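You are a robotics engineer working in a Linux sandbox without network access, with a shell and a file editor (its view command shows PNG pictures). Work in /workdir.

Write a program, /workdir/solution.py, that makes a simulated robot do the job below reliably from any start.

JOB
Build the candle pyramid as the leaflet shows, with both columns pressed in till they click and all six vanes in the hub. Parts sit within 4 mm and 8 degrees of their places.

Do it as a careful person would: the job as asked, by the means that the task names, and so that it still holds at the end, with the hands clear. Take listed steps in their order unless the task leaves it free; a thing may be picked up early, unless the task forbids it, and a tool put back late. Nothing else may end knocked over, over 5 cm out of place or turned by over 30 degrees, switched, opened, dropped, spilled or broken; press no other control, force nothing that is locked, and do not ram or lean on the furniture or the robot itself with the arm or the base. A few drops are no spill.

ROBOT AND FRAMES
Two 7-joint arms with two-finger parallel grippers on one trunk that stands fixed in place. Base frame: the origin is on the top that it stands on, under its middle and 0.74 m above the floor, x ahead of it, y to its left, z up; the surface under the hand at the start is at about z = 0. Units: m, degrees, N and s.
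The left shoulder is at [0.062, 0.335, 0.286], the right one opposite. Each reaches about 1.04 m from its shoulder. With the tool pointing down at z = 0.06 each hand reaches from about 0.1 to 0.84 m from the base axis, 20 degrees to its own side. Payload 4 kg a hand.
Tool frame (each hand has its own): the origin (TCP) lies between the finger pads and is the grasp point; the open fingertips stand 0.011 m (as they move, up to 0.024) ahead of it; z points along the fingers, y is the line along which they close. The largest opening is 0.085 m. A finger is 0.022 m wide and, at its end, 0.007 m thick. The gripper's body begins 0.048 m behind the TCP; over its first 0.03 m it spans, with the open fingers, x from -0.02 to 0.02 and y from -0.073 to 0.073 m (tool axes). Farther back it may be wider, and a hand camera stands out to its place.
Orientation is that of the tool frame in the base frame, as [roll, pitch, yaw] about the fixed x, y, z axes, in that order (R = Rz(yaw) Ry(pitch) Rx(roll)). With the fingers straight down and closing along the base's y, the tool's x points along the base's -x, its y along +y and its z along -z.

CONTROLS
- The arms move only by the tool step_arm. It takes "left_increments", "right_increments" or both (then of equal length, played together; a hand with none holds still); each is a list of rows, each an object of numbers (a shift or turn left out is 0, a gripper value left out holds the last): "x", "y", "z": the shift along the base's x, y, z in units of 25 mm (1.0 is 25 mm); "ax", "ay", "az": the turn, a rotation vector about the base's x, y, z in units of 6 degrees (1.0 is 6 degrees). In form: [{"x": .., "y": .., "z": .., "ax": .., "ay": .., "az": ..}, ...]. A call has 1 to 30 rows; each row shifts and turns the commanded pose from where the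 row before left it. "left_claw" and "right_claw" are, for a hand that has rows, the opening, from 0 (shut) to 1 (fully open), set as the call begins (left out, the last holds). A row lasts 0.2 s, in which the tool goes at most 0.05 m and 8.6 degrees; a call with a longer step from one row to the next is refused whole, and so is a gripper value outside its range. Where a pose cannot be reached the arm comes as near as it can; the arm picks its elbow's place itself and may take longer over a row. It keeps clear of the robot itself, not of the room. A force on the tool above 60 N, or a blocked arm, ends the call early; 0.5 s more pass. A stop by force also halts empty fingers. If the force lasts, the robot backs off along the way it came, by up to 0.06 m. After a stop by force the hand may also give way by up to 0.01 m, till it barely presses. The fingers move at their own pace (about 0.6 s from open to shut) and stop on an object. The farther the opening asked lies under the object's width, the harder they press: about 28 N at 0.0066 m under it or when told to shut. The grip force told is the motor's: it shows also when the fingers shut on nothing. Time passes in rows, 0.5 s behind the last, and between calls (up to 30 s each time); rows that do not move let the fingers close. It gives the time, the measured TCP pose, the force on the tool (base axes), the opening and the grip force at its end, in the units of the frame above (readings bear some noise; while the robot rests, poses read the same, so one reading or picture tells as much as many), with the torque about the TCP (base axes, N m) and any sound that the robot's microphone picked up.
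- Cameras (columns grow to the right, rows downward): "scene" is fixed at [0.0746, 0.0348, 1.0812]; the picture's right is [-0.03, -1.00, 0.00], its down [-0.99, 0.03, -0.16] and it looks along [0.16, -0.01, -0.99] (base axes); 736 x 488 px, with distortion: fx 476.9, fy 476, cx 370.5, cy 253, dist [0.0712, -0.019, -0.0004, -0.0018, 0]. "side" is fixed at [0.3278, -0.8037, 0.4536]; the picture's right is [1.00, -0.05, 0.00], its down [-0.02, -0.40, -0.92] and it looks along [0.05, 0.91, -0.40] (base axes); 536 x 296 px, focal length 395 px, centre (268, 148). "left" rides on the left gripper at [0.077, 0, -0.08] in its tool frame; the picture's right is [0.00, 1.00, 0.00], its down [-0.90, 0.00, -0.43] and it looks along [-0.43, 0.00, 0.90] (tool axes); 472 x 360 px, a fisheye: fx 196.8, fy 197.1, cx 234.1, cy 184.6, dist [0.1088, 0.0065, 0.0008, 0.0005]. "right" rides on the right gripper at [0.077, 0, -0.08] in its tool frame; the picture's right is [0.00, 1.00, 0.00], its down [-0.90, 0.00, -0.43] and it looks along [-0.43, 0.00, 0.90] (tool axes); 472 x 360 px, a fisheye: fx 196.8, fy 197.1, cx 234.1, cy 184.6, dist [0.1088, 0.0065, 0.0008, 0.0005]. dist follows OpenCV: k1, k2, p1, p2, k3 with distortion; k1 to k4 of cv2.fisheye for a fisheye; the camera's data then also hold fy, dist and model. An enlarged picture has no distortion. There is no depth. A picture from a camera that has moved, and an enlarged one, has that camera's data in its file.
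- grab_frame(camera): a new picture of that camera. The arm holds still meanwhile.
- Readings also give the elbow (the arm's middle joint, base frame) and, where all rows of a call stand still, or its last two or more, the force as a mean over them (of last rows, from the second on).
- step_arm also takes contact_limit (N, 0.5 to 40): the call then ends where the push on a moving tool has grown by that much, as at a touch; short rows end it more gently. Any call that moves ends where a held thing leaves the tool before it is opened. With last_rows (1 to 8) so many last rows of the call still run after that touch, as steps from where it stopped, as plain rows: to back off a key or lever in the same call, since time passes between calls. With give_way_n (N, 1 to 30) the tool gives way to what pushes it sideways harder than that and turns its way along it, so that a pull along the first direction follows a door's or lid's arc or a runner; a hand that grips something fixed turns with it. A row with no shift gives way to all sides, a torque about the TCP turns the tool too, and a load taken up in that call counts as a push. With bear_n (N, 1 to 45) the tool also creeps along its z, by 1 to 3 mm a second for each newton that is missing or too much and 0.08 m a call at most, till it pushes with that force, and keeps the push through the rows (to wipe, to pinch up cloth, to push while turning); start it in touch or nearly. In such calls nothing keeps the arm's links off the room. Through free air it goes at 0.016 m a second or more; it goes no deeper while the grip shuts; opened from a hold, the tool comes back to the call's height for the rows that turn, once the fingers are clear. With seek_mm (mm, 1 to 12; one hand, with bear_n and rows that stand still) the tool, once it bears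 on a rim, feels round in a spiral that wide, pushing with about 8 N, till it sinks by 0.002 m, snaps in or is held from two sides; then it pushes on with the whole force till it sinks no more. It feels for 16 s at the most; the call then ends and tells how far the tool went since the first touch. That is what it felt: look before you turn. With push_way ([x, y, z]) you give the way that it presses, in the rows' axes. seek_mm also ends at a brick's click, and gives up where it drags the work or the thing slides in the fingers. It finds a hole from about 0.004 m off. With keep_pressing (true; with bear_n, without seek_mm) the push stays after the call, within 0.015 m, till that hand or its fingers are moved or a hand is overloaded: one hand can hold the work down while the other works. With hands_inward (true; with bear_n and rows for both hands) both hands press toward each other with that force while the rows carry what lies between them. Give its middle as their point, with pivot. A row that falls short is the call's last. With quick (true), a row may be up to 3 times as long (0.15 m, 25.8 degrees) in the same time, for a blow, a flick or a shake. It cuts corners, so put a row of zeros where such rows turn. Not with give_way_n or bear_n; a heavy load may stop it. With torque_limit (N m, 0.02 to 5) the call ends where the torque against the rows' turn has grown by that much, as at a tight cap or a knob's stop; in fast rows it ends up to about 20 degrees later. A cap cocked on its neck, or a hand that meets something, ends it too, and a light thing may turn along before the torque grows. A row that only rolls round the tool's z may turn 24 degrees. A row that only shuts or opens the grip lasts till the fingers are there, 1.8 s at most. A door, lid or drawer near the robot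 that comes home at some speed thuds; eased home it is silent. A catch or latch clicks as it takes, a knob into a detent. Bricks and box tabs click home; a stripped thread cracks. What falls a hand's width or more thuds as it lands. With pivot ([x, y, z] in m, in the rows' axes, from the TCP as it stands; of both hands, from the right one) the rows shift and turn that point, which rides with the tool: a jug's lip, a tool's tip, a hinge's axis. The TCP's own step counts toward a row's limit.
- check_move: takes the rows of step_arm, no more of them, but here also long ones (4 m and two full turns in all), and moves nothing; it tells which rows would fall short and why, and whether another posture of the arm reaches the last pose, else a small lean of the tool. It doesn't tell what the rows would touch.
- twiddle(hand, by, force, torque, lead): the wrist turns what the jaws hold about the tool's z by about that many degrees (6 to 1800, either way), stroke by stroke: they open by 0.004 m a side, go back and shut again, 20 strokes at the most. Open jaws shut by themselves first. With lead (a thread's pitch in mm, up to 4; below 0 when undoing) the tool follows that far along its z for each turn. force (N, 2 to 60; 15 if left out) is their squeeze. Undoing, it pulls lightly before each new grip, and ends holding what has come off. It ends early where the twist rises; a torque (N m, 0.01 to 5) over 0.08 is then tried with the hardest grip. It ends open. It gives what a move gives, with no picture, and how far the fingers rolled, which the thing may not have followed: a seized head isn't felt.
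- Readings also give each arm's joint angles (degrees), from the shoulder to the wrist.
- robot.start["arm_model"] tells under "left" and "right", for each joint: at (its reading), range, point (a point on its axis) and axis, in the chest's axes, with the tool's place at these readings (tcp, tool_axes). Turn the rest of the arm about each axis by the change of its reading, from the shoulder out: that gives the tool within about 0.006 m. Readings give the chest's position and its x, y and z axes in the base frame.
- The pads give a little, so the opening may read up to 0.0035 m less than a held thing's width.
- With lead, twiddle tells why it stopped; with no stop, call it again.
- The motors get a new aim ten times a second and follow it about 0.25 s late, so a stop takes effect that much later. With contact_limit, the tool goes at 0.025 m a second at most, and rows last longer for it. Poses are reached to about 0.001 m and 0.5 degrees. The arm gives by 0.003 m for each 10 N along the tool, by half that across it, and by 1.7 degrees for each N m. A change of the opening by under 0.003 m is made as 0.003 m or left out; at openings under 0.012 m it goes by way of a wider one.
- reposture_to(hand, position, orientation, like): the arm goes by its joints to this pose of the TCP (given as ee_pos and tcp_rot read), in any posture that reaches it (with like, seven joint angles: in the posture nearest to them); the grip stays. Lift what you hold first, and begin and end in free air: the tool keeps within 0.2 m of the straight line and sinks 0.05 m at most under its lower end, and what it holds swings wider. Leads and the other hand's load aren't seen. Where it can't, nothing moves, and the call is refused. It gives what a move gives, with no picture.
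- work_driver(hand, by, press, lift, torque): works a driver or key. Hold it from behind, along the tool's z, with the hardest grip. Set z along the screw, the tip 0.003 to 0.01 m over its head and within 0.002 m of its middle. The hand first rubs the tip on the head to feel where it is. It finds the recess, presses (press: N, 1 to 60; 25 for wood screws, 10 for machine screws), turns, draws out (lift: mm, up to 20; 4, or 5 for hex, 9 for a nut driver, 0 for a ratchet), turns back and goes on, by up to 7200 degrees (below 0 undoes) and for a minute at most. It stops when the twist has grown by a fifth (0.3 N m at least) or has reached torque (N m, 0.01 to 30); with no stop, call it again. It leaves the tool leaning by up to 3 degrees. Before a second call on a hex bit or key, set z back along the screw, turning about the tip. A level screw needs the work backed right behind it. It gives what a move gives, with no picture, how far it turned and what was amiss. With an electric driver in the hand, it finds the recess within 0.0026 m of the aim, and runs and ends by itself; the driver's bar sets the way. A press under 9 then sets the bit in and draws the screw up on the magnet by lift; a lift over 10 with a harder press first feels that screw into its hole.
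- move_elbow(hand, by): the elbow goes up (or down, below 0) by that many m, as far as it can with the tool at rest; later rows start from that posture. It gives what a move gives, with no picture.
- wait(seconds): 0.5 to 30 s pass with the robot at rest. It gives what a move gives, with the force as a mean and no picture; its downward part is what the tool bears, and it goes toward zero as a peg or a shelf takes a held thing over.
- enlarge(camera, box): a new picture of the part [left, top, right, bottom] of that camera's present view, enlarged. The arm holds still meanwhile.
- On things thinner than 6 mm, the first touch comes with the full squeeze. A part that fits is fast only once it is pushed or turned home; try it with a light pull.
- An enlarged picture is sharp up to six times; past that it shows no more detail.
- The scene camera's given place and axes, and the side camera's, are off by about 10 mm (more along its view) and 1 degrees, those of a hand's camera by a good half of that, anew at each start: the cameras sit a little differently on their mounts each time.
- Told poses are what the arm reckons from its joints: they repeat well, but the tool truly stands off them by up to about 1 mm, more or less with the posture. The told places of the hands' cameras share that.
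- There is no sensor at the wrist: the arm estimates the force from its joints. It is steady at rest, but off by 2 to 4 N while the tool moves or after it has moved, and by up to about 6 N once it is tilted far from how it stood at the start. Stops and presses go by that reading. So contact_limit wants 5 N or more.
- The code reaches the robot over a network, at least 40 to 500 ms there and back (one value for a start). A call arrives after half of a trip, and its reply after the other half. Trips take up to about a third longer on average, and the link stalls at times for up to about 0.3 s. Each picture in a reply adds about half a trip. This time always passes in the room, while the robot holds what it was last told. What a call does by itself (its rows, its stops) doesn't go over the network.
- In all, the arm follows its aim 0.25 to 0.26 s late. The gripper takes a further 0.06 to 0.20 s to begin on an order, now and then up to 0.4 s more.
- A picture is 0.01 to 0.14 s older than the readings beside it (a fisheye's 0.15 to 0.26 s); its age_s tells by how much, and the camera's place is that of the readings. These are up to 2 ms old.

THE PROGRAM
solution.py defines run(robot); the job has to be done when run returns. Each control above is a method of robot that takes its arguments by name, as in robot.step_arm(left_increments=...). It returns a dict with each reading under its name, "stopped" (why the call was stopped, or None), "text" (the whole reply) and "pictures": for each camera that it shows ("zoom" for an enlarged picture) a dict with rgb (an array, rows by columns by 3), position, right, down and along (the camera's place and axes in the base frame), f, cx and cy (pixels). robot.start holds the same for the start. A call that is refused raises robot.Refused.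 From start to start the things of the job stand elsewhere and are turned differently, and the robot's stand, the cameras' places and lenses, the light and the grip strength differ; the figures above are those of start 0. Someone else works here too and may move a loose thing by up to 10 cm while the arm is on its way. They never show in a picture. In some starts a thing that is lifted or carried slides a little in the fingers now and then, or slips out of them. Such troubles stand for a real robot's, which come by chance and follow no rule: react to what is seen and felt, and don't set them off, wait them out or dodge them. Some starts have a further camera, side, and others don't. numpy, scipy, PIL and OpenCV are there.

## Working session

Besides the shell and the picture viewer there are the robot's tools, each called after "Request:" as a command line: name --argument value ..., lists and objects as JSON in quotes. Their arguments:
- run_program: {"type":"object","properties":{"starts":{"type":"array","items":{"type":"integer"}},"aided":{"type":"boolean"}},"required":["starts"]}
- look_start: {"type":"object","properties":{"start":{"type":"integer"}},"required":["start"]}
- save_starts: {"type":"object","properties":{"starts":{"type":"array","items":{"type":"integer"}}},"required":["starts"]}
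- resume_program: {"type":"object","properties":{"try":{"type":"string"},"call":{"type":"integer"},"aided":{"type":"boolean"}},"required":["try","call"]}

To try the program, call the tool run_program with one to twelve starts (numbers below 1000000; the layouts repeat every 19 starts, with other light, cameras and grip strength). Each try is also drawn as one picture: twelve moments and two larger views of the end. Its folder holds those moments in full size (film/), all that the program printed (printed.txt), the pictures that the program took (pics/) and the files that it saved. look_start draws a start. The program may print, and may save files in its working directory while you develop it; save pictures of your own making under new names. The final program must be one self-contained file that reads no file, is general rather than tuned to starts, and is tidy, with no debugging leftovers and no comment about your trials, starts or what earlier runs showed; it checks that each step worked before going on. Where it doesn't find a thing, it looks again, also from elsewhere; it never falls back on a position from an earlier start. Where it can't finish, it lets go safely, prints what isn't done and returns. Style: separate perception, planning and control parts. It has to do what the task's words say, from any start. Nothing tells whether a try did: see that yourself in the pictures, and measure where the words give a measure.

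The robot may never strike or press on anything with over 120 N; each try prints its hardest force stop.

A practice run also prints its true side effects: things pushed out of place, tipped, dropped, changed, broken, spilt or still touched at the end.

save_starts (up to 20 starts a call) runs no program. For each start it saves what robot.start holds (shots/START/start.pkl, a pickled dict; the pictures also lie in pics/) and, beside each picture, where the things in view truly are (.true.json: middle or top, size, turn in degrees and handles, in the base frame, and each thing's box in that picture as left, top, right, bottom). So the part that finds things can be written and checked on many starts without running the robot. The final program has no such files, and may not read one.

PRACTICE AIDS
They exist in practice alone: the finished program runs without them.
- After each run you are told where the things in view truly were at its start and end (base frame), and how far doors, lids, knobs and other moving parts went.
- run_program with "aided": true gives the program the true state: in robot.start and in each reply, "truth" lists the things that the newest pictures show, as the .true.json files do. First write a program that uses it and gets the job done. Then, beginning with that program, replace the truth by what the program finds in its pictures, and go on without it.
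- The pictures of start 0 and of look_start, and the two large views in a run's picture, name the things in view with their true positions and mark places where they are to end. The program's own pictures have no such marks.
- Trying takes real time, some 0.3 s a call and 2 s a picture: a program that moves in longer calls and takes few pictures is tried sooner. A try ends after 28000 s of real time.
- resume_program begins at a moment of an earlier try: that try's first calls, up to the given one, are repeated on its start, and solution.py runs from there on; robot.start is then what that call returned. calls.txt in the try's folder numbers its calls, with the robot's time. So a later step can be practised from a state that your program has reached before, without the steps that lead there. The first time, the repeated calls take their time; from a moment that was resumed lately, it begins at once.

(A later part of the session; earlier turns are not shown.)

```bash
cd /workdir; cat src/m_job.py src/l_fitter.py
```

```text
# ======================================================================================================================
# The job
# ======================================================================================================================

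class Job:
    """Goes through the leaflet's steps, and sees to it that a setback is made good."""

    PATIENCE, MOST_ROUNDS = 20, 200
    TURNS = (0, 30, -30, 15, -15, 45, -45)

    def __init__(self, rig, walls):
        self.rig, self.room = rig, Room(walls)
        self.mover = Mover(self.rig, self.room)
        self.scout = Scout(self.rig, self.room, self.mover)
        self.steps, self.turns = leaflet_steps(self.room), itertools.cycle(self.TURNS)
        self.seats = [seat for seats in self.steps for seat in seats]
        self.sought, self.doubtful, self.inspected_at, self.vain_choices = set(), False, None, 0

    def open_seats(self):
        """The empty seats of the first step that has any."""
        return next(filter(None, ([seat for seat in seats if seat.part is None] for seats in self.steps)), [])

    @contextlib.contextmanager
    def working(self, plan):
        """A fitter for a plan; after a setback its hand is freed, and the plan is liked less."""
        fitter, part = Fitter(self.scout, plan), plan.part
        tried = [part, (part, plan.hand), (part, plan.hand, plan.grasp)]
        try:
            yield fitter
        except Setback:
            self.mover.failures.update(tried)
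            part.unreached += fitter.origin is None
            self.doubtful |= norm(fitter.tool[:2, 3] - self.seats[0].carrier.pose[:2, 3]) < 0.13
            self.sought.discard(part)
            fitter.back_out()
            raise

    def choose(self, seats, most_moves=5):
        """A plan for one of the parts that belong in some seats: to fit it, or else to put it down better.

        Lying parts need more room and go first, and before all the vanes that the wheel is going to overhang.
        """
        def distance(part):
            return norm(part.pose[:2, 3] - seats[0].carrier.pose[:2, 3])

        parts = [part for part in self.room.all(*seats[0].kinds) if part.state == LOOSE]
        parts.sort(key=lambda part: (self.mover.failures[part] // 2, lean(part.pose) < 20, distance(part)))
        urgent = [part for part in parts if part.kind == "vane" and distance(part) < 0.24 and self.mover.failures[part] < 2]
        planner = functools.cache(self.mover.planner)
        plans = (planner(part).plan(part, seats, moves) for group in (urgent, parts) for moves in range(1, most_moves + 1)
                 for part in group if moves > 1 or part.unreached < 3)
        return next(filter(None, plans), None)

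    def present(self, seats):
        """Turns the turntable till one of some seats on it stands well clear of both columns; gives that seat."""
        turntable, options = seats[0].carrier, []
        home, columns = turntable.pose, heading(turntable.carrier.pose[:3, 0])
        for side in (columns + 90, columns - 90):
            angle, seat = min(((wrap(side - heading(s.pose[:3, 3] - home[:3, 3])), s) for s in seats), key=lambda e: abs(e[0]))
            angle *= abs(angle) > 12
            self.room.move(turntable, home @ spin(angle))
            plan = self.choose([seat], 1)
            self.room.move(turntable, home)
            options.append(((plan.cost if plan else 1000) + 25 * bool(angle) + 0.1 * abs(angle), angle, seat))
        _, angle, seat = min(options, key=lambda option: option[0])
        plan = angle and self.mover.planner(turntable).touch(turntable, SHAFT_GRASP, angle)
        if plan:
            with self.working(plan) as fitter:
                fitter.twist(angle)
        return seat

    def make_way(self, kinds):
        """With no part of some kinds to be had, looks at everything again, and by turns pushes one to where it has room."""
        parts = sorted((part for part in self.room.all(*kinds) if part.state == LOOSE), key=lambda p: self.mover.failures[p])
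        plans = (self.mover.planner(part).shove(part) for part in parts)
        self.sought.clear()
        for part in self.room.kit:
            part.unreached = 0
        if self.vain_choices % 2 == 0 and (plan := next(filter(None, plans), None)):
            with self.working(plan) as fitter:
                fitter.shove()
        else:
            self.doubtful = True
            self.scout.survey(next(self.turns))

    def fit_one(self, seats):
        """Brings a part to one of some seats, or to where it can be taken better."""
        if "tree" in seats[0].kinds:
            seats = [self.present(seats)]
        plan = self.choose(seats)
        self.vain_choices = 0 if plan else self.vain_choices + 1
        if plan is None:
            self.make_way(seats[0].kinds)
            raise Setback(f"no {' or '.join(seats[0].kinds)} could be taken")
        with self.working(plan) as fitter:
            fitter.pick()
            seat = fitter.bring([plan.seat] if isinstance(plan.seat, Spot) else seats)
            if seat is None:
                raise Setback(f"the {plan.part.kind} can't be brought to its place as it is held")
            if isinstance(seat, Spot):
                fitter.set_down(seat)
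                fitter.leave()
            else:
                fitter.insert(seat)
                fitter.let_go()
                proud = fitter.check(seat) > seat.leeway
                seat.pushes_due = 2 * (not fitter.clicked if plan.part.kind == "column" else proud)

    def push_home(self, seat):
        seat.pushes_due -= 1
        part = seat.part
        plan = part.kind in THUMBS and self.mover.planner(part).touch(part, THUMBS[part.kind])
        if plan:
            with self.working(plan) as fitter:
                fitter.push_home()
                if fitter.check(seat) < 2 * MM and (fitter.clicked or part.kind != "column"):
                    seat.pushes_due = 0

    def seek(self):
        """Looks for the things that are newly lost: where they were last, and then all over the top."""
        new, turned_by = [thing for thing in self.room.lost if thing not in self.sought], next(self.turns)
        self.sought.update(new)
        for thing in new:
            if thing.state == LOST and thing.pose is not None:
                self.scout.search(thing.middle, turned_by)
        if any(thing.state == LOST for thing in new):
            self.scout.survey(turned_by)
        self.sought.intersection_update(self.room.lost)
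        self.doubtful |= any(thing.state == LOST and thing.pose is not None for thing in new)

    def advance(self):
        """Does the next thing that is to be done; whether all is done.

        The pyramid is inspected after a setback near it, before the bar shuts it, and at the end.
        """
        seats, (base,) = self.open_seats(), self.room.all("base")
        milestone = "end" if not seats else "bar" if "bar" in seats[0].kinds else None
        proud = [seat for seat in self.seats if seat.part and seat.pushes_due]
        if base.state == LOST:
            self.sought.discard(base)
            self.seek()
            if base.state == LOST:
                raise Setback("the base wasn't found")
        elif self.doubtful or (milestone and not proud and self.inspected_at != milestone):
            self.scout.inspect(self.seats, next(self.turns) / 2)
            self.doubtful, self.inspected_at = False, milestone
        elif not self.sought.issuperset(self.room.lost):
            self.seek()
        elif proud:
            self.push_home(proud[0])
        elif seats:
            self.inspected_at = None if milestone != "bar" else milestone
            self.fit_one(seats)
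        else:
            return True
        return False

    def build(self):
        """Works till all is done, or till too many setbacks come in a row."""
        surveyed, setbacks, most_fitted = False, 0, 0
        for _ in range(self.MOST_ROUNDS):
            try:
                if not surveyed:
                    self.scout.first_survey(next(self.turns))
                    surveyed = True
                elif self.advance():
                    return
            except Setback as setback:
                print(f"Setback: {setback}.")
                setbacks += 1
            fitted = sum(seat.part is not None for seat in self.seats)
            if fitted > most_fitted:
                setbacks, most_fitted = 0, fitted
            if setbacks >= self.PATIENCE:
                return

    def finish(self):
        """Takes both hands away, and tells what isn't done."""
        for hand in HANDS:
            with contextlib.suppress(Setback):
                self.mover.park(hand)
        missing = collections.Counter(" or ".join(seat.kinds) for seat in self.seats if seat.part is None)
        print("Not fitted: " + ", ".join(f"{count} {kind}" for kind, count in missing.items()) if missing
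              else "The pyramid is built.")


def run(robot):
    rig = Rig(robot)
    walls = find_walls([robot.start["pictures"]["scene"]]) or find_walls(rig.wide_pictures())
    if walls is None:
        print("Nothing is done: no camera showed the work top.")
        return
    job = Job(rig, walls)
    job.build()
    job.finish()


# ======================================================================================================================
# Control 3: taking a part and fitting it
# ======================================================================================================================

class Fitter:
    """One hand's work with one part, as a plan has it. The grip is the part's pose in the tool's frame.

    A push is how far the arm aims past where the part stops it; it gives about 2.5 N for each millimetre.
    """

    GENTLE_PUSH, FIRM_PUSHES, HARD_PUSHES = 0.003, (0.004, 0.008), (0.008, 0.013, 0.018)
    TWISTING_PUSHES = (0.005, 0.005, 0.005, 0.006, 0.006, 0.007, 0.008, 0.01, 0.012, 0.014)
    SLIPS = [step for size in (1, -1, 2, -2)
             for step in (pose(0.004 * size * Z), pose(0.004 * size * X), pose(rot=turn(Y, 10 * size)))]

    def __init__(self, scout, plan):
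        self.rig, self.room, self.mover, self.scout = scout.rig, scout.room, scout.mover, scout
        self.plan, self.hand, self.part = plan, plan.hand, plan.part
        self.grip = self.routed_grip = plan.grip
        self.origin, self.watchers, self.places, self.clicks = None, [plan.hand], Places([]), self.rig.clicks

    @property
    def tool(self):
        return self.rig.tool(self.hand)

    @property
    def holds(self):
        return abs(self.rig.opening(self.hand) - self.plan.grasp.width) < 0.0042

    @property
    def clicked(self):
        return self.rig.clicks > self.clicks

    def _follow(self):
        """Keeps the part's pose with the hand, as long as it is in the fingers."""
        self.room.move(self.part, self.tool @ self.grip)
        if not self.holds:
            raise Setback(f"the {self.part.kind} isn't in the fingers")
        self.mover.loads[self.hand] = carry(self.grip, thinned(self.part.shape.skin, 0.003))

    def _approach(self, opening, twist=0.0):
        """Hovers over the part in a posture that can twist it, looks at it again and brings the fingers just short of it."""
        rig, hand, part, plan = self.rig, self.hand, self.part, self.plan
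        path = pick_path(part, part.pose @ plan.tool)
        if not self.mover.go(hand, [path[0], *twist_path(part, plan.tool, twist)], opening):
            raise Setback(f"the {hand} hand found no way to the {part.kind}")
        rig.set_fingers(hand, opening)
        for _ in range(3):
            if not self.scout.confirm(hand, part):
                if part.state == FITTED:
                    break
                self.room.lose(part)
                raise Setback(f"the {part.kind} isn't where it was")
            planned, path = path, pick_path(part, part.pose @ plan.tool)
            rig.settle(hand, path[0], within=2 * MM)
            if norm(planned[-1][:3, 3] - path[-1][:3, 3]) < 0.003:
                break
        if all(rig.glide(hand, [path[2]], 0.005, contact_limit=limit) for limit in (9, 12)):
            rig.glide(hand, [path[0]], 0.01)
            if part.state == LOOSE:
                self.room.lose(part)
            raise Setback(f"the fingers met something on their way to the {part.kind}")
        return path

    def _grasp(self, twist=0.0):
        path = self._approach(self.plan.opening, twist)
        self.rig.settle(self.hand, path[-1], 0.003, 0.8 * MM)
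        self.rig.set_fingers(self.hand, 0)

    def twist(self, angle):
        """Turns a part that can spin in its seat."""
        rig, hand, part = self.rig, self.hand, self.part
        self._grasp(angle)
        if self.holds:
            rig.glide(hand, [swung(rig.aims[hand], part.pose, angle)], 0.012)
            self.room.move(part, part.pose @ spin(angle))
        self._draw_off()

    def shove(self):
        """Pushes the part toward its spot with shut fingers. It may turn or roll, so it has to be sought again."""
        rig, hand, part = self.rig, self.hand, self.part
        way = self.plan.seat.pose[:3, 3] - part.pose[:3, 3]
        path = self._approach(0.0)
        rig.settle(hand, path[-1], 0.003)
        rig.glide(hand, [shifted(path[-1], way)], 0.004, contact_limit=10)
        self.room.move(part, self.tool @ self.grip)
        self.room.lose(part)
        back = shifted(self.tool, -0.005 * unit(way))
        rig.glide(hand, [back, shifted(back, path[0][:3, 3] - path[-1][:3, 3])], 0.008)

    def pick(self):
        self._grasp()
        if not self.holds:
            self.leave()
            raise Setback(f"the fingers missed the {self.part.kind}")
        self.part.state, self.part.unreached, self.origin = HELD, 0, self.tool @ self.grip
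        self._follow()
        self.rig.glide(self.hand, [shifted(self.tool, 0.03 * Z)], 0.006)
        self._follow()

    def _measure(self, stage, reach):
        """Measures how the part lies in the fingers and where its seat is; gives the supports as Scout.measure does."""
        self._follow()
        pads = pose((fingertip(self.plan.grasp.width) - 0.006) * Z)
        slip = Unknown(pads, (2, 0.3, 2), (3 if self.part.kind in SPINS else 1, 5, 1.5))
        chain = [self.tool, slip, inverse(pads) @ self.grip]
        guesses = [self.plan.grip @ inverse(self.grip) @ pads, *(pads @ step for step in self.SLIPS)]
        supports = self.scout.measure(self.part, chain, stage, self.places, self.watchers, reach, guesses)
        if supports[0] > SEEN:
            self.grip = slip.value @ inverse(pads) @ self.grip
        self._follow()
        if angle_between(self.grip[:3, 2], self.routed_grip[:3, 2]) > 18:
            raise Setback(f"the {self.part.kind} has turned in the fingers")
        return supports

    def _tool_at(self, stage, height):
        """The tool's pose when the part stands that high over its seat."""
        return stage.nearest(self.part.pose) @ pose(height * Z) @ inverse(self.grip)

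    def _lookout(self, stage):
        return lookout(self.part.kind, self._tool_at(stage, stage.depth + 0.07))

    def _height(self, stage):
        """How high the held part stands over its seat."""
        self._follow()
        return carry(inverse(stage.pose), self.part.pose[:3, 3])[2]

    def bring(self, seats):
        """Takes the held part over the best of some seats, and gives that seat; None if it can't be taken there."""
        hand, planner, self.routed_grip = self.hand, self.mover.planner(), self.grip
        landings = planner.ranked(hand, planner.landings(seats, self.grip, self.plan.grasp.release))
        for _, (seat, goal) in itertools.islice(landings, 0, 9, 2):
            path = seat_path(seat, goal, self.grip)
            if self.mover.go(hand, [lookout(self.part.kind, path[0]), path[0], path[-1]]):
                return seat
        return None

    def _watch(self, stage, used=()):
        hand = self.hand
        self.watchers = [hand, other_hand(hand)][:1 + self.scout.watch(hand, self.part, stage, used)]
        self.mover.claims[hand] = []

    def _line_up(self, stage, used):
        """Brings the part just over the mouth of its seat, by what both cameras see; whether they saw it well."""
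        rig, hand = self.rig, self.hand
        rig.settle(hand, self._tool_at(stage, stage.depth + 0.012), within=2 * MM)
        self._follow()
        self.mover.claims[hand] = [self._tool_at(stage, 0), self._lookout(stage)]
        self._watch(stage, used)
        for look, reach in enumerate((0.006, 0.002, 0.002, 0.002)):
            if min(self._measure(stage, reach)) < SEEN:
                return False
            goal = self._tool_at(stage, stage.depth + 0.003)
            miss = goal[:3, 3] - rig.aims[hand][:3, 3]
            rig.settle(hand, goal, 0.004, 1.5 * MM)
            if look and norm(miss[:2]) < 0.9 * MM:
                break
        return True

    def _enter(self, stage):
        """Dips the part into the mouth of its seat; where that fails, looks from elsewhere, and later tries beside it."""
        rig, hand, used, unseen = self.rig, self.hand, [], 0
        for aside in (*np.zeros((3, 3)), *ring(1.2 * MM, 5)[[0, 2, 4, 1, 3]]):
            if self._line_up(stage, used[:2]):
                over, under = (shifted(self._tool_at(stage, stage.depth + height), aside) for height in (0.002, -0.0035))
                rig.glide(hand, [over], 0.002)
                rig.press(hand, under)
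                if self._height(stage) < stage.depth - 1.5 * MM:
                    return
                rig.glide(hand, [shifted(over, 0.01 * Z)], 0.004)
            elif (unseen := unseen + 1) == 3:
                raise Setback(f"the {self.part.kind} and its seat weren't seen well")
            used.append(rig.camera(other_hand(hand))[:3, 3])
            if not stage.firm:
                self._look_down(stage)
        raise Setback(f"the {self.part.kind} didn't go in")

    def _look_down(self, stage):
        """Measures part and seat afresh from well above."""
        self.rig.settle(self.hand, self._lookout(stage), within=2 * MM)
        self.places = Places(stage.guides)
        if not any(self._measure(stage, reach)[2] > SEEN for reach in (0.012, 0.003)):
            raise Setback("the pyramid isn't where it was")

    def _sink(self, stage, push, twists=()):
        """Aims some way down from where the part stands, and twists it there; how high it is then over its seat."""
        goal = shifted(self.rig.aims[self.hand], -push * stage.pose[:3, 2])
        self.rig.press(self.hand, goal, *(swung(goal, stage.pose, angle) for angle in twists))
        return self._height(stage)

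    def _wring(self, seat):
        """Works a knob down its tight pin by twisting it to and fro under a light push; a hard one would jam it askew."""
        space, opening = self.mover.space(self.hand), self.rig.opening(self.hand)
        home = shifted(self.tool, -self._height(seat) * Z)
        twists = [angle for angle in (15, -15) if space.hand_gap(swung(home, seat.pose, angle), opening) > MM] + [0]
        for push in self.TWISTING_PUSHES:
            if self._sink(seat, min(push, self._height(seat) + 0.6 * push), twists) < 0.7 * MM:
                self._measure(seat, 0.002)
                if self._height(seat) < MM:
                    return

    def insert(self, seat):
        """Puts the part in, a little at a time so that it can't be forced, and presses it home."""
        self._follow()
        self._look_down(seat.stages[0])
        for stage in seat.stages:
            self._enter(stage)
            if self.part.kind == "knob":
                return self._wring(seat)
            while (height := self._height(stage)) > 0.002:
                if self._sink(stage, min(height, 0.004)) > height - 0.8 * MM:
                    break
        self._sink(seat, self.GENTLE_PUSH + min(self._height(seat), 0.002))
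        for push in self.HARD_PUSHES if self.plan.grasp is PIN_GRASP and self._height(seat) < 0.005 else ():
            if not self.clicked:
                self._sink(seat, push)

    def push_home(self):
        """Presses with shut fingers on a part that is in its seat but not home, harder each time."""
        rig, hand, part, seat = self.rig, self.hand, self.part, self.part.seat
        path = self._approach(0.0)
        rig.settle(hand, backed(path[-1], 0.002), 0.003)
        home = (seat.nearest(part.pose) @ self.plan.tool)[2, 3]
        for push in self.HARD_PUSHES if part.kind in ("column", "knob", "hub") else self.FIRM_PUSHES:
            rig.press(hand, shifted(rig.aims[hand], -(min(self.tool[2, 3] - home, 0.003) + push) * Z))
            if self.clicked or (part.kind != "column" and self.tool[2, 3] < home + 0.3 * MM):
                break
        rig.glide(hand, [path[0]], 0.008)
        if self.clicked:
            self.room.move(part, seat.nearest(part.pose))
        self._watch(seat)

    def set_down(self, spot):
        """Lowers the part onto the mat."""
        self._follow()
        self._measure(spot, 0.008)
        self.rig.settle(self.hand, self._tool_at(spot, 0) @ pose(self.tool[2, :3] * 0.012), within=2 * MM)
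        self.rig.glide(self.hand, [shifted(self._tool_at(spot, 0), -MM * Z)], 0.002, contact_limit=8)

    def _draw_off(self, backward=0.0):
        """Opens the fingers and draws them back by some distance, and then up till they are clear of the part."""
        rig, hand = self.rig, self.hand
        rig.set_fingers(hand, max(self.plan.grasp.release, rig.opening(hand) + 0.004))
        back = backed(self.tool, backward)
        tips = carry(back, gripper_shape(rig.opening(hand)).corners)[:, 2].min()
        rig.glide(hand, [back, shifted(back, max(0.01, self.part.corners[:, 2].max() + 0.02 - tips) * Z)], 0.008)

    def let_go(self):
        self.mover.loads[self.hand], self.part.state = None, LOOSE if self.holds else LOST
        self._draw_off()

    def leave(self):
        """Lets go of the part outside a seat, where it may roll or topple, so that it has to be sought again."""
        part = self.part
        self.room.move(part, self.tool @ self.grip)
        self.room.lose(part)
        self.mover.loads[self.hand] = None
        self._draw_off(0.02 * (part.corners[:, 2].min() < 3 * MM))

    def check(self, seat):
        """Looks whether the part sits in its seat, books it there if it does, and gives its height over the seat.

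        A vane droops once it is let go.
        """
        part, place = self.part, Unknown(self.part.pose, 1.5, (3, 3, 4))
        droop = pose(rot=turn(Y, 5)) if part.kind == "vane" else np.eye(4)
        guesses = [seat.nearest(part.pose) @ off for off in (droop, pose(0.004 * Z))]
        support, *_ = self.scout.measure(part, [place], seat, Places(seat.guides), self.watchers, 0.004, guesses)
        height = seat.height_of(place.value)
        if support < SEEN or height is None:
            self.room.lose(part)
            raise Setback(f"the {part.kind} wasn't seen in its seat")
        self.room.move(part, place.value)
        seat.book(part)
        return height

    def _put_away(self):
        """Sets the part down on a clearing, in the best rest that it can be given, or else where it was, or else here."""
        kind, planner = self.part.kind, self.mover.planner()
        ranks = [[spot for rest in rank for spot in planner.spots(kind, rest, planner.sites)] for rank in RANKED_RESTS[kind]]
        for spots in [*ranks, [Spot(kind, self.origin)]] * 2:
            self._follow()
            with contextlib.suppress(Setback):
                if spot := self.bring(spots):
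                    self.set_down(spot)
                    return
        self._follow()
        self.rig.glide(self.hand, [shifted(self.tool, -self.part.corners[:, 2].min() * Z)], 0.004, contact_limit=6)

    def back_out(self):
        """Frees the hand after a setback."""
        self.mover.claims[self.hand] = []
        if self.part.state == HELD:
            self.plan.grasp = replace(self.plan.grasp, width=max(self.rig.opening(self.hand), 0.006))
            with contextlib.suppress(Setback):
                self._put_away()
            self.leave()
```

```bash
cd /workdir; cat src/f_find.py
```

```text
# ======================================================================================================================
# Perception 3: finding the parts by their colours, and checking them by their edges
# ======================================================================================================================

COLOURS = ("mat", "wood", "brown", "red", "green", "white")


def ramp(value, low, high):
    return np.clip((value - low) / (high - low), 0, 1)


def colour_shares(rgb, mat):
    """How much some colours look like each of COLOURS, from 0 to 1."""
    clipped = ramp(rgb.max(-1), 236, 250)
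    red, green, blue = np.moveaxis(rgb * (np.array([0.85, 1, 0.82]) / mat).astype(np.float32), -1, 0)
    top = np.maximum(np.maximum(red, green), blue) + 0.03
    warm, yellow = (red - green) / top, (green - blue) / top
    scarlet = ramp(warm, 0.14, 0.26) * ramp(yellow - 0.3 * warm, 0.06, 0.0)
    timber = ramp(warm, -0.03, 0.04) * ramp(warm + yellow, 0.12, 0.24) * (1 - scarlet)
    pale = ramp(yellow - warm + 0.3 * (top - 1.2), -0.04, 0.08)
    fir = ramp(warm, -0.22, -0.32)
    return np.stack([ramp(warm, -0.03, -0.08) * (1 - fir) * ramp(yellow, 0.02, 0.08) * (1 - clipped),
                     np.maximum(timber * pale, clipped * (1 - scarlet) * ramp(warm, 0.2, 0.12)),
                     timber * (1 - pale), scarlet, fir,
                     np.maximum(ramp(warm, -0.09, -0.04), clipped) * ramp(yellow + np.maximum(warm, 0), 0.26, 0.16)
                     * ramp(top, 0.25, 0.45)], -1)


class Volume:
    """The colours that some pictures show, on average, through each cell of a box over the mat."""

    CELL, LEVEL = 2.5 * MM, 5 * MM

    def __init__(self, pictures, mats, low, high, top=0.155):
        self.low, self.count = np.array(low[:2]), np.ceil((np.array(high[:2]) - low[:2]) / self.CELL).astype(int)
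        self.heights = np.arange(0, top, self.LEVEL)
        images = []
        for picture in pictures:
            shares = colour_shares(picture.smooth / np.float32(Picture.GRAIN), mats[picture.hand])
            clear = ~picture.covered()[..., None]
            images.append((np.dstack([shares, clear]) * clear * 255).astype(np.uint8))
        self.colours = np.zeros((len(self.heights), *self.count, len(COLOURS)), np.uint8)
        self.free, self.seen = (np.zeros(self.colours.shape[:3], bool) for _ in range(2))
        for level, height in enumerate(self.heights):
            total = np.zeros((*self.count, len(COLOURS) + 1), np.uint16)
            for picture, image in zip(pictures, images):
                flat = self._flatten(picture, image, height)
                total += flat
                self.free[level] |= flat[..., 0] > 200
            self.seen[level] = total[..., -1] > 200
            self.colours[level] = total[..., :-1] * np.float32(255) / np.maximum(total[..., -1:], 300)

    def _flatten(self, picture, image, height):
        """An image of a picture, laid on the cells of one level."""
        cells = np.array([[0, self.CELL, self.low[0]], [self.CELL, 0, self.low[1]], [0, 0, height], [0, 0, 1]])
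        lens = np.array([[picture.focal, 0, picture.centre[0]], [0, picture.focal, picture.centre[1]], [0, 0, 1]])
        return cv2.warpPerspective(image, lens @ through(picture.chain)[:3] @ cells, self.count[::-1].tolist(),
                                   flags=cv2.INTER_LINEAR | cv2.WARP_INVERSE_MAP)

    def places(self, cells, height=0.0):
        return np.column_stack([self.low + cells * self.CELL, np.broadcast_to(height, len(cells))])

    def mat(self):
        """Points of the bare mat."""
        return self.places(np.argwhere(ndimage.binary_opening(self.colours[0, ..., 0] > 150, iterations=2)))

    def share(self, cells, points, colours):
        """For each cell, how much some points round it show their colours."""
        steps = np.round(points / [self.CELL, self.CELL, self.LEVEL]).astype(int)
        x, y = (np.clip(cells[:, k, None] + steps[:, k], 0, self.count[k] - 1) for k in (0, 1))
        return self.colours[np.clip(steps[:, 2], 0, len(self.heights) - 1), x, y, colours] / np.float32(255)

    def propose(self, kind, most):
        """The poses in which the colours best match a kind of part, as (match, pose)."""
        found = []
        for roll, pitch in RESTS[kind]:
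            period = 360 if pitch % 180 else OUTLINE_PERIODS.get(kind, 1)
            for level in (0.0,) if kind in ("base", "holder", "rack") else (0.0, 0.009, 0.018):
                found += self._match(SHAPES[kind], resting(kind, roll, pitch, level), period, most, 1 - 3 * level)
        return sorted(found, key=lambda entry: -entry[0])

    def _match(self, shape, rest, period, most, worth):
        inner, outer, colours, weights = template(shape, rest)
        key = np.flatnonzero(colours == np.bincount(colours).argmax())
        anchor = key[(norm(inner[key, :2]) - 0.01 * inner[key, 2]).argmin()]
        level = min(round(inner[anchor, 2] / self.LEVEL), len(self.heights) - 1)
        stride = 1 if shape.radius < 0.03 else 2 if shape.radius < 0.11 else 3
        marks = np.argwhere(self.colours[level, ::stride, ::stride, colours[anchor]] > 90) * stride
        best, yaws = np.zeros(self.count, np.float32), np.zeros(self.count, np.float32)
        for yaw in np.arange(0, period, 15 if shape.radius < 0.03 else 7.5):
            inside, outside = inner @ turn(Z, yaw).T, outer @ turn(Z, yaw).T
            cells = np.clip(marks - np.round(inside[anchor, :2] / self.CELL).astype(int), 0, self.count - 1)
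            cells = cells[self.share(cells, inside[::6], colours[::6]).mean(1) > 0.25]
            score = (self.share(cells, inside, colours) - 0.9 * self.share(cells, outside, colours)) @ weights
            better = score > best[tuple(cells.T)]
            best[tuple(cells[better].T)], yaws[tuple(cells[better].T)] = score[better], yaw
        peaks = np.argwhere((best > 0.2) & (best == ndimage.maximum_filter(best, 9)))
        peaks = peaks[np.argsort(-best[tuple(peaks.T)])[:most]]
        return [(worth * best[tuple(cell)], pose(place, turn(Z, yaws[tuple(cell)])) @ rest)
                for cell, place in zip(peaks, self.places(peaks))]

    def clutter(self, known, walls):
        """Points on all that stands on the mat and is none of the known (shape, pose). Leaflets lean on the back wall."""
        places = self.places(np.argwhere(np.ones(self.count))).reshape(*self.count, 3)
        from_back, from_left = (offset - places @ normal for normal, offset in walls)
        taken = np.zeros(self.count, np.uint8)
        for shape, where in known:
            for solid in shape.solids:
                cells = (carry(where, solid.corners)[:, :2] - self.low) / self.CELL
                cv2.fillConvexPoly(taken, cv2.convexHull(cells[:, ::-1].round().astype(np.int32)), 1)
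        ground = ~self.free[0] & self.seen[0] & (ndimage.distance_transform_edt(1 - taken) * self.CELL > 0.008)
        ground = ndimage.binary_opening(ground, np.ones((3, 3)))
        sheet = ndimage.uniform_filter(self.colours[0, ..., COLOURS.index("white")] / 255 * ground, 25) > 0.3
        sheet = np.maximum.accumulate(sheet & (from_back < 0.24), 0)
        ground |= ndimage.binary_erosion(sheet, iterations=8)
        paper = ndimage.binary_dilation(sheet, iterations=8) & ground
        tallest = np.where(paper, np.minimum(2.1 * self.CELL * np.cumsum(paper, 0) + 0.012, 0.28), 0.13)
        carved = np.where(self.free.any(0), self.free.argmax(0) * self.LEVEL, 1.0)
        heights = ndimage.grey_opening(np.minimum(tallest, np.where(sheet, 1.0, carved)) * ground, 3)
        heights = ndimage.maximum_filter(heights, 2)[::2, ::2]
        full = heights[..., None] > np.arange(0, 0.29, self.LEVEL)
        inside = (np.minimum(from_back, from_left) > 0.012)[::2, ::2, None]
        cells = np.argwhere(full & ~ndimage.binary_erosion(full, border_value=1) & inside)
        return self.places(2 * cells[:, :2] - 0.5, (cells[:, 2] + 1) * self.LEVEL)


def template(shape, rest):
    """Points just inside and just outside a part's outline from above, with their colours and weights."""
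    eye = carry(inverse(rest), 0.6 * Z)
    index, kinds = shape.candidates(eye)
    index = index[kinds == OUTLINE]
    index = index[::max(1, len(index) // 300)]
    index = index[~shape.hides(eye, shape.points[index], -0.04 * MM)]
    points, outward = carry(rest, shape.points[index]), unit(shape.outward[index] @ rest[:3, :3].T * [1, 1, 0])
    depth = np.clip(0.07 * shape.radius, 2.5 * MM, 6 * MM)
    inner, outer, owners = points - depth * outward, points + 1.5 * depth * outward, shape.owner[index]
    keep = np.flatnonzero(~shape.hides(eye, carry(inverse(rest), outer * [1, 1, 0]), 0.5 * MM))
    keep = keep[::max(1, len(keep) // 36)]
    middles = carry(rest, [solid.middle for solid in shape.solids])
    inner, outer = np.vstack([inner[keep], middles]), np.vstack([outer[keep], outer[keep[np.arange(len(middles)) % len(keep)]]])
    names = [shape.solids[k].colour for k in [*owners[keep], *range(len(middles))]]
    usable = np.array([name in COLOURS for name in names]) & (inner[:, 2] < 0.15)
    colours = np.array([COLOURS.index(name) for name in itertools.compress(names, usable)])
    weights = 1 / np.sqrt(np.bincount(colours)[colours])
    return inner[usable], outer[usable], colours, weights / weights.sum()


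def colour_support(sightings, mats):
    """How much the pictures show a shape's own colours just inside its outline."""
    shares = []
    for sighting in (s for s in sightings if len(s.points)):
        picture, shape = sighting.picture, sighting.shape
        names = [shape.solids[k].colour for k in shape.owner[sighting.index]]
        use = (sighting.kinds == OUTLINE) & np.isin(names, COLOURS)
        if use.any():
            inside = sighting.pixels[use] - sighting.normals[use] * max(2.0, 1.3 * MM * picture.focal / sighting.depth)
            looks = colour_shares(picture.sample(inside[None])[0], mats[picture.hand])
            looks[:, 1:3] = np.maximum(looks[:, 1:3], 0.7 * looks[:, 2:0:-1])
            shares.append(looks[np.arange(use.sum()), [COLOURS.index(n) for n in itertools.compress(names, use)]])
    return float(np.concatenate(shares).mean()) if shares else 0.0


def best_spin(kind, guess, pictures, blockers):
    """A round part's pose, turned about its axis to where the pictures show its holes."""
    def agreement(angle):
        sightings = [Sighting(picture, SHAPES[kind], [guess @ spin(angle)], blockers) for picture in pictures]
        return sum(s.agreement(np.zeros((1, 2)))[0] * len(s.points) for s in sightings if s.trace() >= 12)
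    return guess @ spin(max(np.arange(0, HOLE_PERIODS[kind], 4.0 if kind == "base" else 6.0), key=agreement))


def best_shift(sightings, thing, reach):
    """The shift of a thing, of up to reach along each axis, at which all pictures agree best with its edges."""
    steps = [np.arange(-(length // 0.002), length // 0.002 + 1) * 0.002 for length in reach]
    shifts, middle = np.stack(np.meshgrid(*steps), -1).reshape(-1, 3), thing.middle
    shifts = shifts[shifts[:, 2] >= min(0.0, -thing.corners[:, 2].min() - 2.5 * MM)]
    scores = sum(s.agreement(s.picture.project(middle + shifts) - s.picture.project(middle)) * len(s.points)
                 for s in sightings)
    return shifts[scores.argmax()]


def floats(shape, where, others):
    """Whether a thing touches neither the mat nor any of some other (shape, pose)."""
    points = carry(where, shape.skin[::max(1, len(shape.skin) // 200)])
    return carry(where, shape.corners)[:, 2].min() > 3 * MM and not any(
        other.holds(carry(inverse(at), points), 3 * MM).any() for other, at in others
        if norm(carry(at, other.middle) - points[0]) < other.radius + 2 * shape.radius)


def examine(kind, guess, pictures, mats, blockers=(), reach=(7, 7, 9), twist=(8, 8, 10), spun=False):
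    """Fits a part to pictures from afar, from a guess that is off by up to reach in mm and by about the twist.

    Its score tells how well edges and colours bear it out.
    """
    shape, middle = SHAPES[kind], carry(guess, SHAPES[kind].middle)
    sightings = [Sighting(picture, shape, [guess], blockers) for picture in pictures
                 if picture.shows(picture.project(middle), -shape.radius * picture.focal)]
    sightings = sorted((s for s in sightings if s.trace() >= 12), key=lambda s: -len(s.points))[:6]
    if not sightings:
        return Thing(kind, guess)
    guess = shifted(guess, best_shift(sightings, Thing(kind, guess), np.array(reach) * MM))
    pictures = [sighting.picture for sighting in sightings]
    place = Unknown(guess @ pose(shape.middle), np.array(reach) / 2, twist)
    sightings = [Sighting(picture, shape, [place, pose(-shape.middle)], blockers) for picture in pictures]
    support = fit(sightings, [place], rounds=(6, 4.5, 3.5, 2.5))
    found = place.value @ pose(-shape.middle)
    if kind in HOLE_PERIODS and not spun and support > 0.25:
        return examine(kind, best_spin(kind, found, pictures[:3], blockers), pictures, mats, blockers, reach, twist, True)
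    return Thing(kind, found, support * min(1.0, 0.2 + colour_support(sightings, mats)) * (1 - 0.2 * floats(shape, found, blockers)))


def levelled(thing):
    """The pose of a thing stood upright on the mat, if it nearly is so; else None."""
    lift = thing.middle[2] - thing.shape.middle[2]
    if thing.kind != "vane" and lean(thing.pose) < (25 if thing.kind == "knob" else 9) and lift < 2.5 * MM:
        rot = turn_onto(thing.pose[:3, 2], Z) @ thing.pose[:3, :3]
        return pose((thing.middle - rot @ thing.shape.middle) * [1, 1, 0], rot)
    return None


def polish(thing, pictures, mats, blockers):
    """Tries a vane the other way up and turned guesses for what fits poorly; what nearly stands on the mat is stood up."""
    chance = np.random.default_rng(0)
    if thing.kind == "vane":
        flipped = examine("vane", thing.pose @ pose(0.0096 * Z, turn(X, 180)), pictures, mats, blockers)
        thing = max(thing, flipped, key=lambda t: t.score + 0.03 * t.pose[2, 2])
    for _ in range(10):
        if thing.score < 0.68:
            about = thing.pose @ pose(thing.shape.middle)
            step = np.concatenate([np.zeros(3), chance.normal(0, min(0.25, 0.007 / thing.shape.radius), 3)])
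            guess = nudged(about, step) @ pose(-thing.shape.middle)
            thing = max(thing, examine(thing.kind, guess, pictures, mats, blockers), key=lambda t: t.score)
    guess = levelled(thing)
    if guess is not None and not any(shape.holds(carry(inverse(at), guess[None, :3, 3]), MM) for shape, at in blockers):
        standing = examine(thing.kind, guess, pictures, mats, blockers, (4, 4, 0.2), (0.1, 0.1, 5))
        if standing.score > 0.6 * thing.score:
            return replace(standing, score=max(standing.score, thing.score))
    lowest = thing.corners[:, 2].min()
    return replace(thing, pose=shifted(thing.pose, -lowest * Z)) if abs(lowest) < 2.5 * MM else thing


def hole_evidence(sighting, middle, ways):
    """For each way that a knob's hole may point from its ball's middle, how much a picture speaks for or against it.

    A hole that faces the camera is a dark disc in a flat ring; seen from the side, the ring cuts a bit off the ball.
    """
    def colours(offsets):
        return np.moveaxis(sighting.picture.sample(sighting.picture.project(middle + offsets * MM)), -1, 0)

    sights = unit(sighting.picture.camera[:3, 3] - middle - KNOB_MIDDLE * MM * ways)
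    facing, across = (ways * sights).sum(1), unit(np.cross(ways, sights))
    spokes = np.einsum("sk,knd->nsd", ring(1, 8)[:, :2], [across, np.cross(ways, across)])
    inner, outer = (colours(KNOB_MIDDLE * ways[:, None] + radius * spokes)[0] for radius in (1.9, 4.6))
    darker = np.sort(1 - (inner + 5) / (outer + 5), 1)[:, 1:4].mean(1)
    cut = KNOB_RADIUS - KNOB_MIDDLE * np.sqrt(1 - facing ** 2) - 5.5 * np.abs(facing)
    limbs = unit(np.cross(sights, across)[:, None] + np.array([[-0.2], [0], [0.2]]) * across[:, None])
    within, beyond = (ramp((red - green) / (red + green + 20), 0, 0.15).mean(1) for red, green, _ in
                      (colours((KNOB_RADIUS - depth)[:, None, None] * limbs) for depth in (cut + 0.8, cut / 2)))
    evidence = (2 * ramp(facing, 0.1, 0.3) * np.maximum(darker - 0.15, -0.2)
                + ramp(cut, 0.6, 1.4) * (np.abs(facing) < 0.5) * (within - beyond - 0.55))
    return evidence * sighting.unblocked(middle + KNOB_MIDDLE * MM * ways)


def knob_pose(knob, pictures, blockers):
    """A knob's pose from close pictures taken all round it; it stands upright unless they show its hole elsewhere."""
    def fit_ball(way, reach):
        place = Unknown(pose(middle, turn_onto(-Z, way)), 2, 4)
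        sightings = [Sighting(picture, knob.shape, [place, pose(-KNOB_MIDDLE * MM * Z)], blockers) for picture in pictures]
        fit(sightings, [place, *(picture.wobble for picture in pictures)], reach)
        return place.value, [sighting for sighting in sightings if sighting.support > SEEN]

    ways, middle = unit(np.random.default_rng(0).normal(size=(6000, 3))), knob.middle
    ball, sightings = fit_ball(-Z, 0.004)
    for _ in range(2):
        middle = ball[:3, 3]
        evidence = sum(hole_evidence(sighting, middle, ways) for sighting in sightings) - 0.12 * ways[:, 2]
        ball, sightings = fit_ball(ways[evidence.argmax()], 0.0)
    return pose(ball[:3, 3] - min(ball[2, 3], KNOB_MIDDLE * MM) * Z) if lean(ball) < 33 else ball @ pose(-KNOB_MIDDLE * MM * Z)


def overlap(one, other):
    """Whether two things can't both be where they are."""
    if norm(one.middle - other.middle) > one.shape.radius + other.shape.radius:
        return False
    for a, b in ((one, other), (other, one)):
        points = carry(inverse(b.pose) @ a.pose, a.shape.skin[::max(1, len(a.shape.skin) // 200)])
        if b.shape.holds(points, 1.5 * MM).mean() > 0.33:
            return True
    return False


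def best_of(things, wanted, known):
    """The best things, up to so many of each wanted kind, that stand neither in each other nor in the known ones."""
    kept = []
    for thing in sorted(things, key=lambda t: -t.score):
        if (sum(k.kind == thing.kind for k in kept) < wanted[thing.kind] and thing.corners[:, 2].min() > -4 * MM
                and not any(overlap(thing, k) for k in known + kept)):
            kept.append(thing)
    return kept


def find_parts(volume, pictures, mats, wanted, known, lost):
    """Up to so many things of each wanted kind that the pictures show besides the known ones, some perhaps where lost."""
    blockers = [(thing.shape, thing.pose) for thing in known]
    found = [examine(thing.kind, thing.pose, pictures, mats, blockers) for thing in lost if thing.pose is not None]
    for kind, count in wanted.items():
        tried, others = [], known + [thing for thing in found if thing.score > 0.6]
        blockers = [(thing.shape, thing.pose) for thing in others]
        proposals = volume.propose(kind, count + 4)
        for match, guess in proposals:
            hunch = Thing(kind, guess)
            rivals = [(m, t) for m, t in tried if norm(t.middle - hunch.middle) < 0.02]
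            sure = [t for _, t in tried if t.score > 0.7]
            if (len(rivals) >= 4 or any(match < 0.65 * m for m, _ in rivals) or len(tried) > 5 * count + 10
                    or (len(sure) >= 2 * count and match < 0.5 * proposals[0][0])
                    or any(overlap(hunch, other) for other in others)):
                continue
            tried.append((match, examine(kind, guess, pictures, mats, blockers)))
        found += [thing for _, thing in tried if thing.score > 0.25]
    found = best_of(found, wanted, known)
    found = [polish(thing, pictures, mats, [(t.shape, t.pose) for t in known + found if t is not thing]) for thing in found]
    return best_of([thing for thing in found if thing.score > 0.45], wanted, known)


def best_turn(carrier, riders, pictures, blockers):
    """The least turn of a carrier about its axis that brings its holes and its riders to where the pictures show such."""
    def agreement(angle):
        sightings = [Sighting(picture, thing.shape, [swung(thing.pose, carrier.pose, angle)], blockers)
                     for picture in pictures for thing in (carrier, *riders)]
        return sum(s.agreement(np.zeros((1, 2)))[0] * len(s.points) for s in sightings if s.trace() >= 12)
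    most = HOLE_PERIODS[carrier.kind] / 2
    rough = max(np.arange(-most, most + 1, 2.5), key=lambda angle: agreement(angle) * (1 - 0.0005 * abs(angle)))
    return max(rough + np.arange(-1.5, 1.6, 0.75), key=agreement)


class Places:
    """Unknown poses for some things of the pyramid and for all that carries them, each on its carrier.

    Each is as doubtful as its play makes it, in mm and in degrees.
    """

    PLAY = {"base": ((1.5, 1.5, 0.5), (0.1, 0.1, 1)), "column": (0.3, (0.4, 0.4, 0.1)),
            "turntable": (0.4, (1.5, 1.5, 8)), "hub": (0.5, (1.5, 1.5, 8))}

    def __init__(self, things):
        self.unknowns = {}
        for thing in self.under(things):
            back = inverse(thing.carrier.pose) if thing.seat else np.eye(4)
            place = Unknown(back @ (thing.seat.nearest(thing.pose) if thing.seat else thing.pose), *self.PLAY[thing.kind])
            place.value, self.unknowns[thing] = back @ thing.pose, place

    @staticmethod
    def under(things):
        return list(dict.fromkeys(link for thing in things for link in thing.lineage))

    def chain(self, thing):
        return [self.unknowns[link] for link in thing.lineage]

    def fit(self, room, guides, pictures, reach, also=(), unknowns=(), part=None):
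        """Fits some guides and what carries them to pictures, from up to reach off, along with some more sightings.

        What is seen well is moved in the room. Gives the support of the guides, and that of all the things.
        """
        things, hidden_by = self.under(guides), [(part.shape, part.pose)] if part else []
        sightings = {thing: [Sighting(picture, thing.shape, self.chain(thing), room.blockers(thing, part) + hidden_by)
                             for picture in pictures] for thing in things}
        before, everything = {thing: self.unknowns[thing].value for thing in things}, sum(sightings.values(), [])
        for sighting in everything:
            sighting.slide(reach)
        fit([*also, *everything], [*unknowns, *map(self.unknowns.get, things), *(p.wobble for p in pictures)])
        for thing in things:
            if support_of(everything) > SEEN:
                self.unknowns[thing].keep()
                room.move(thing, through(self.chain(thing)))
            else:
                self.unknowns[thing].value = before[thing]
        return support_of([s for guide in guides for s in sightings[guide]]), support_of(everything)


def calibrate(pictures, things):
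    """Fits each hand's camera mount and each arm's offset to pictures of big things; mends the pictures' chains."""
    lenses = {hand: Unknown(inverse(MOUNT), 6, 0.7) for hand in HANDS}
    offsets = {hand: Unknown(np.eye(4), 0.7, 0.001) for hand in HANDS}
    places = [Unknown(thing.pose, (6, 6, 0.2), (0.03, 0.03, 4)) for thing in things]
    for picture in pictures:
        picture.chain = [picture.wobble, lenses[picture.hand], picture.chain[2], offsets[picture.hand]]
    sightings = [Sighting(picture, thing.shape, [place]) for picture in pictures for thing, place in zip(things, places)]
    sightings = [s for s in sightings if s.trace() > 60]
    unknowns = [*lenses.values(), *offsets.values(), *places, *{s.picture.wobble: 0 for s in sightings}]
    fit(sightings, unknowns, 0.016, (7, 5, 4))
    support = fit(sightings, unknowns)
    for thing, place in zip(things, places):
        thing.pose = place.value
    return lenses, {hand: -offset.value[:3, 3] for hand, offset in offsets.items()}, support
```

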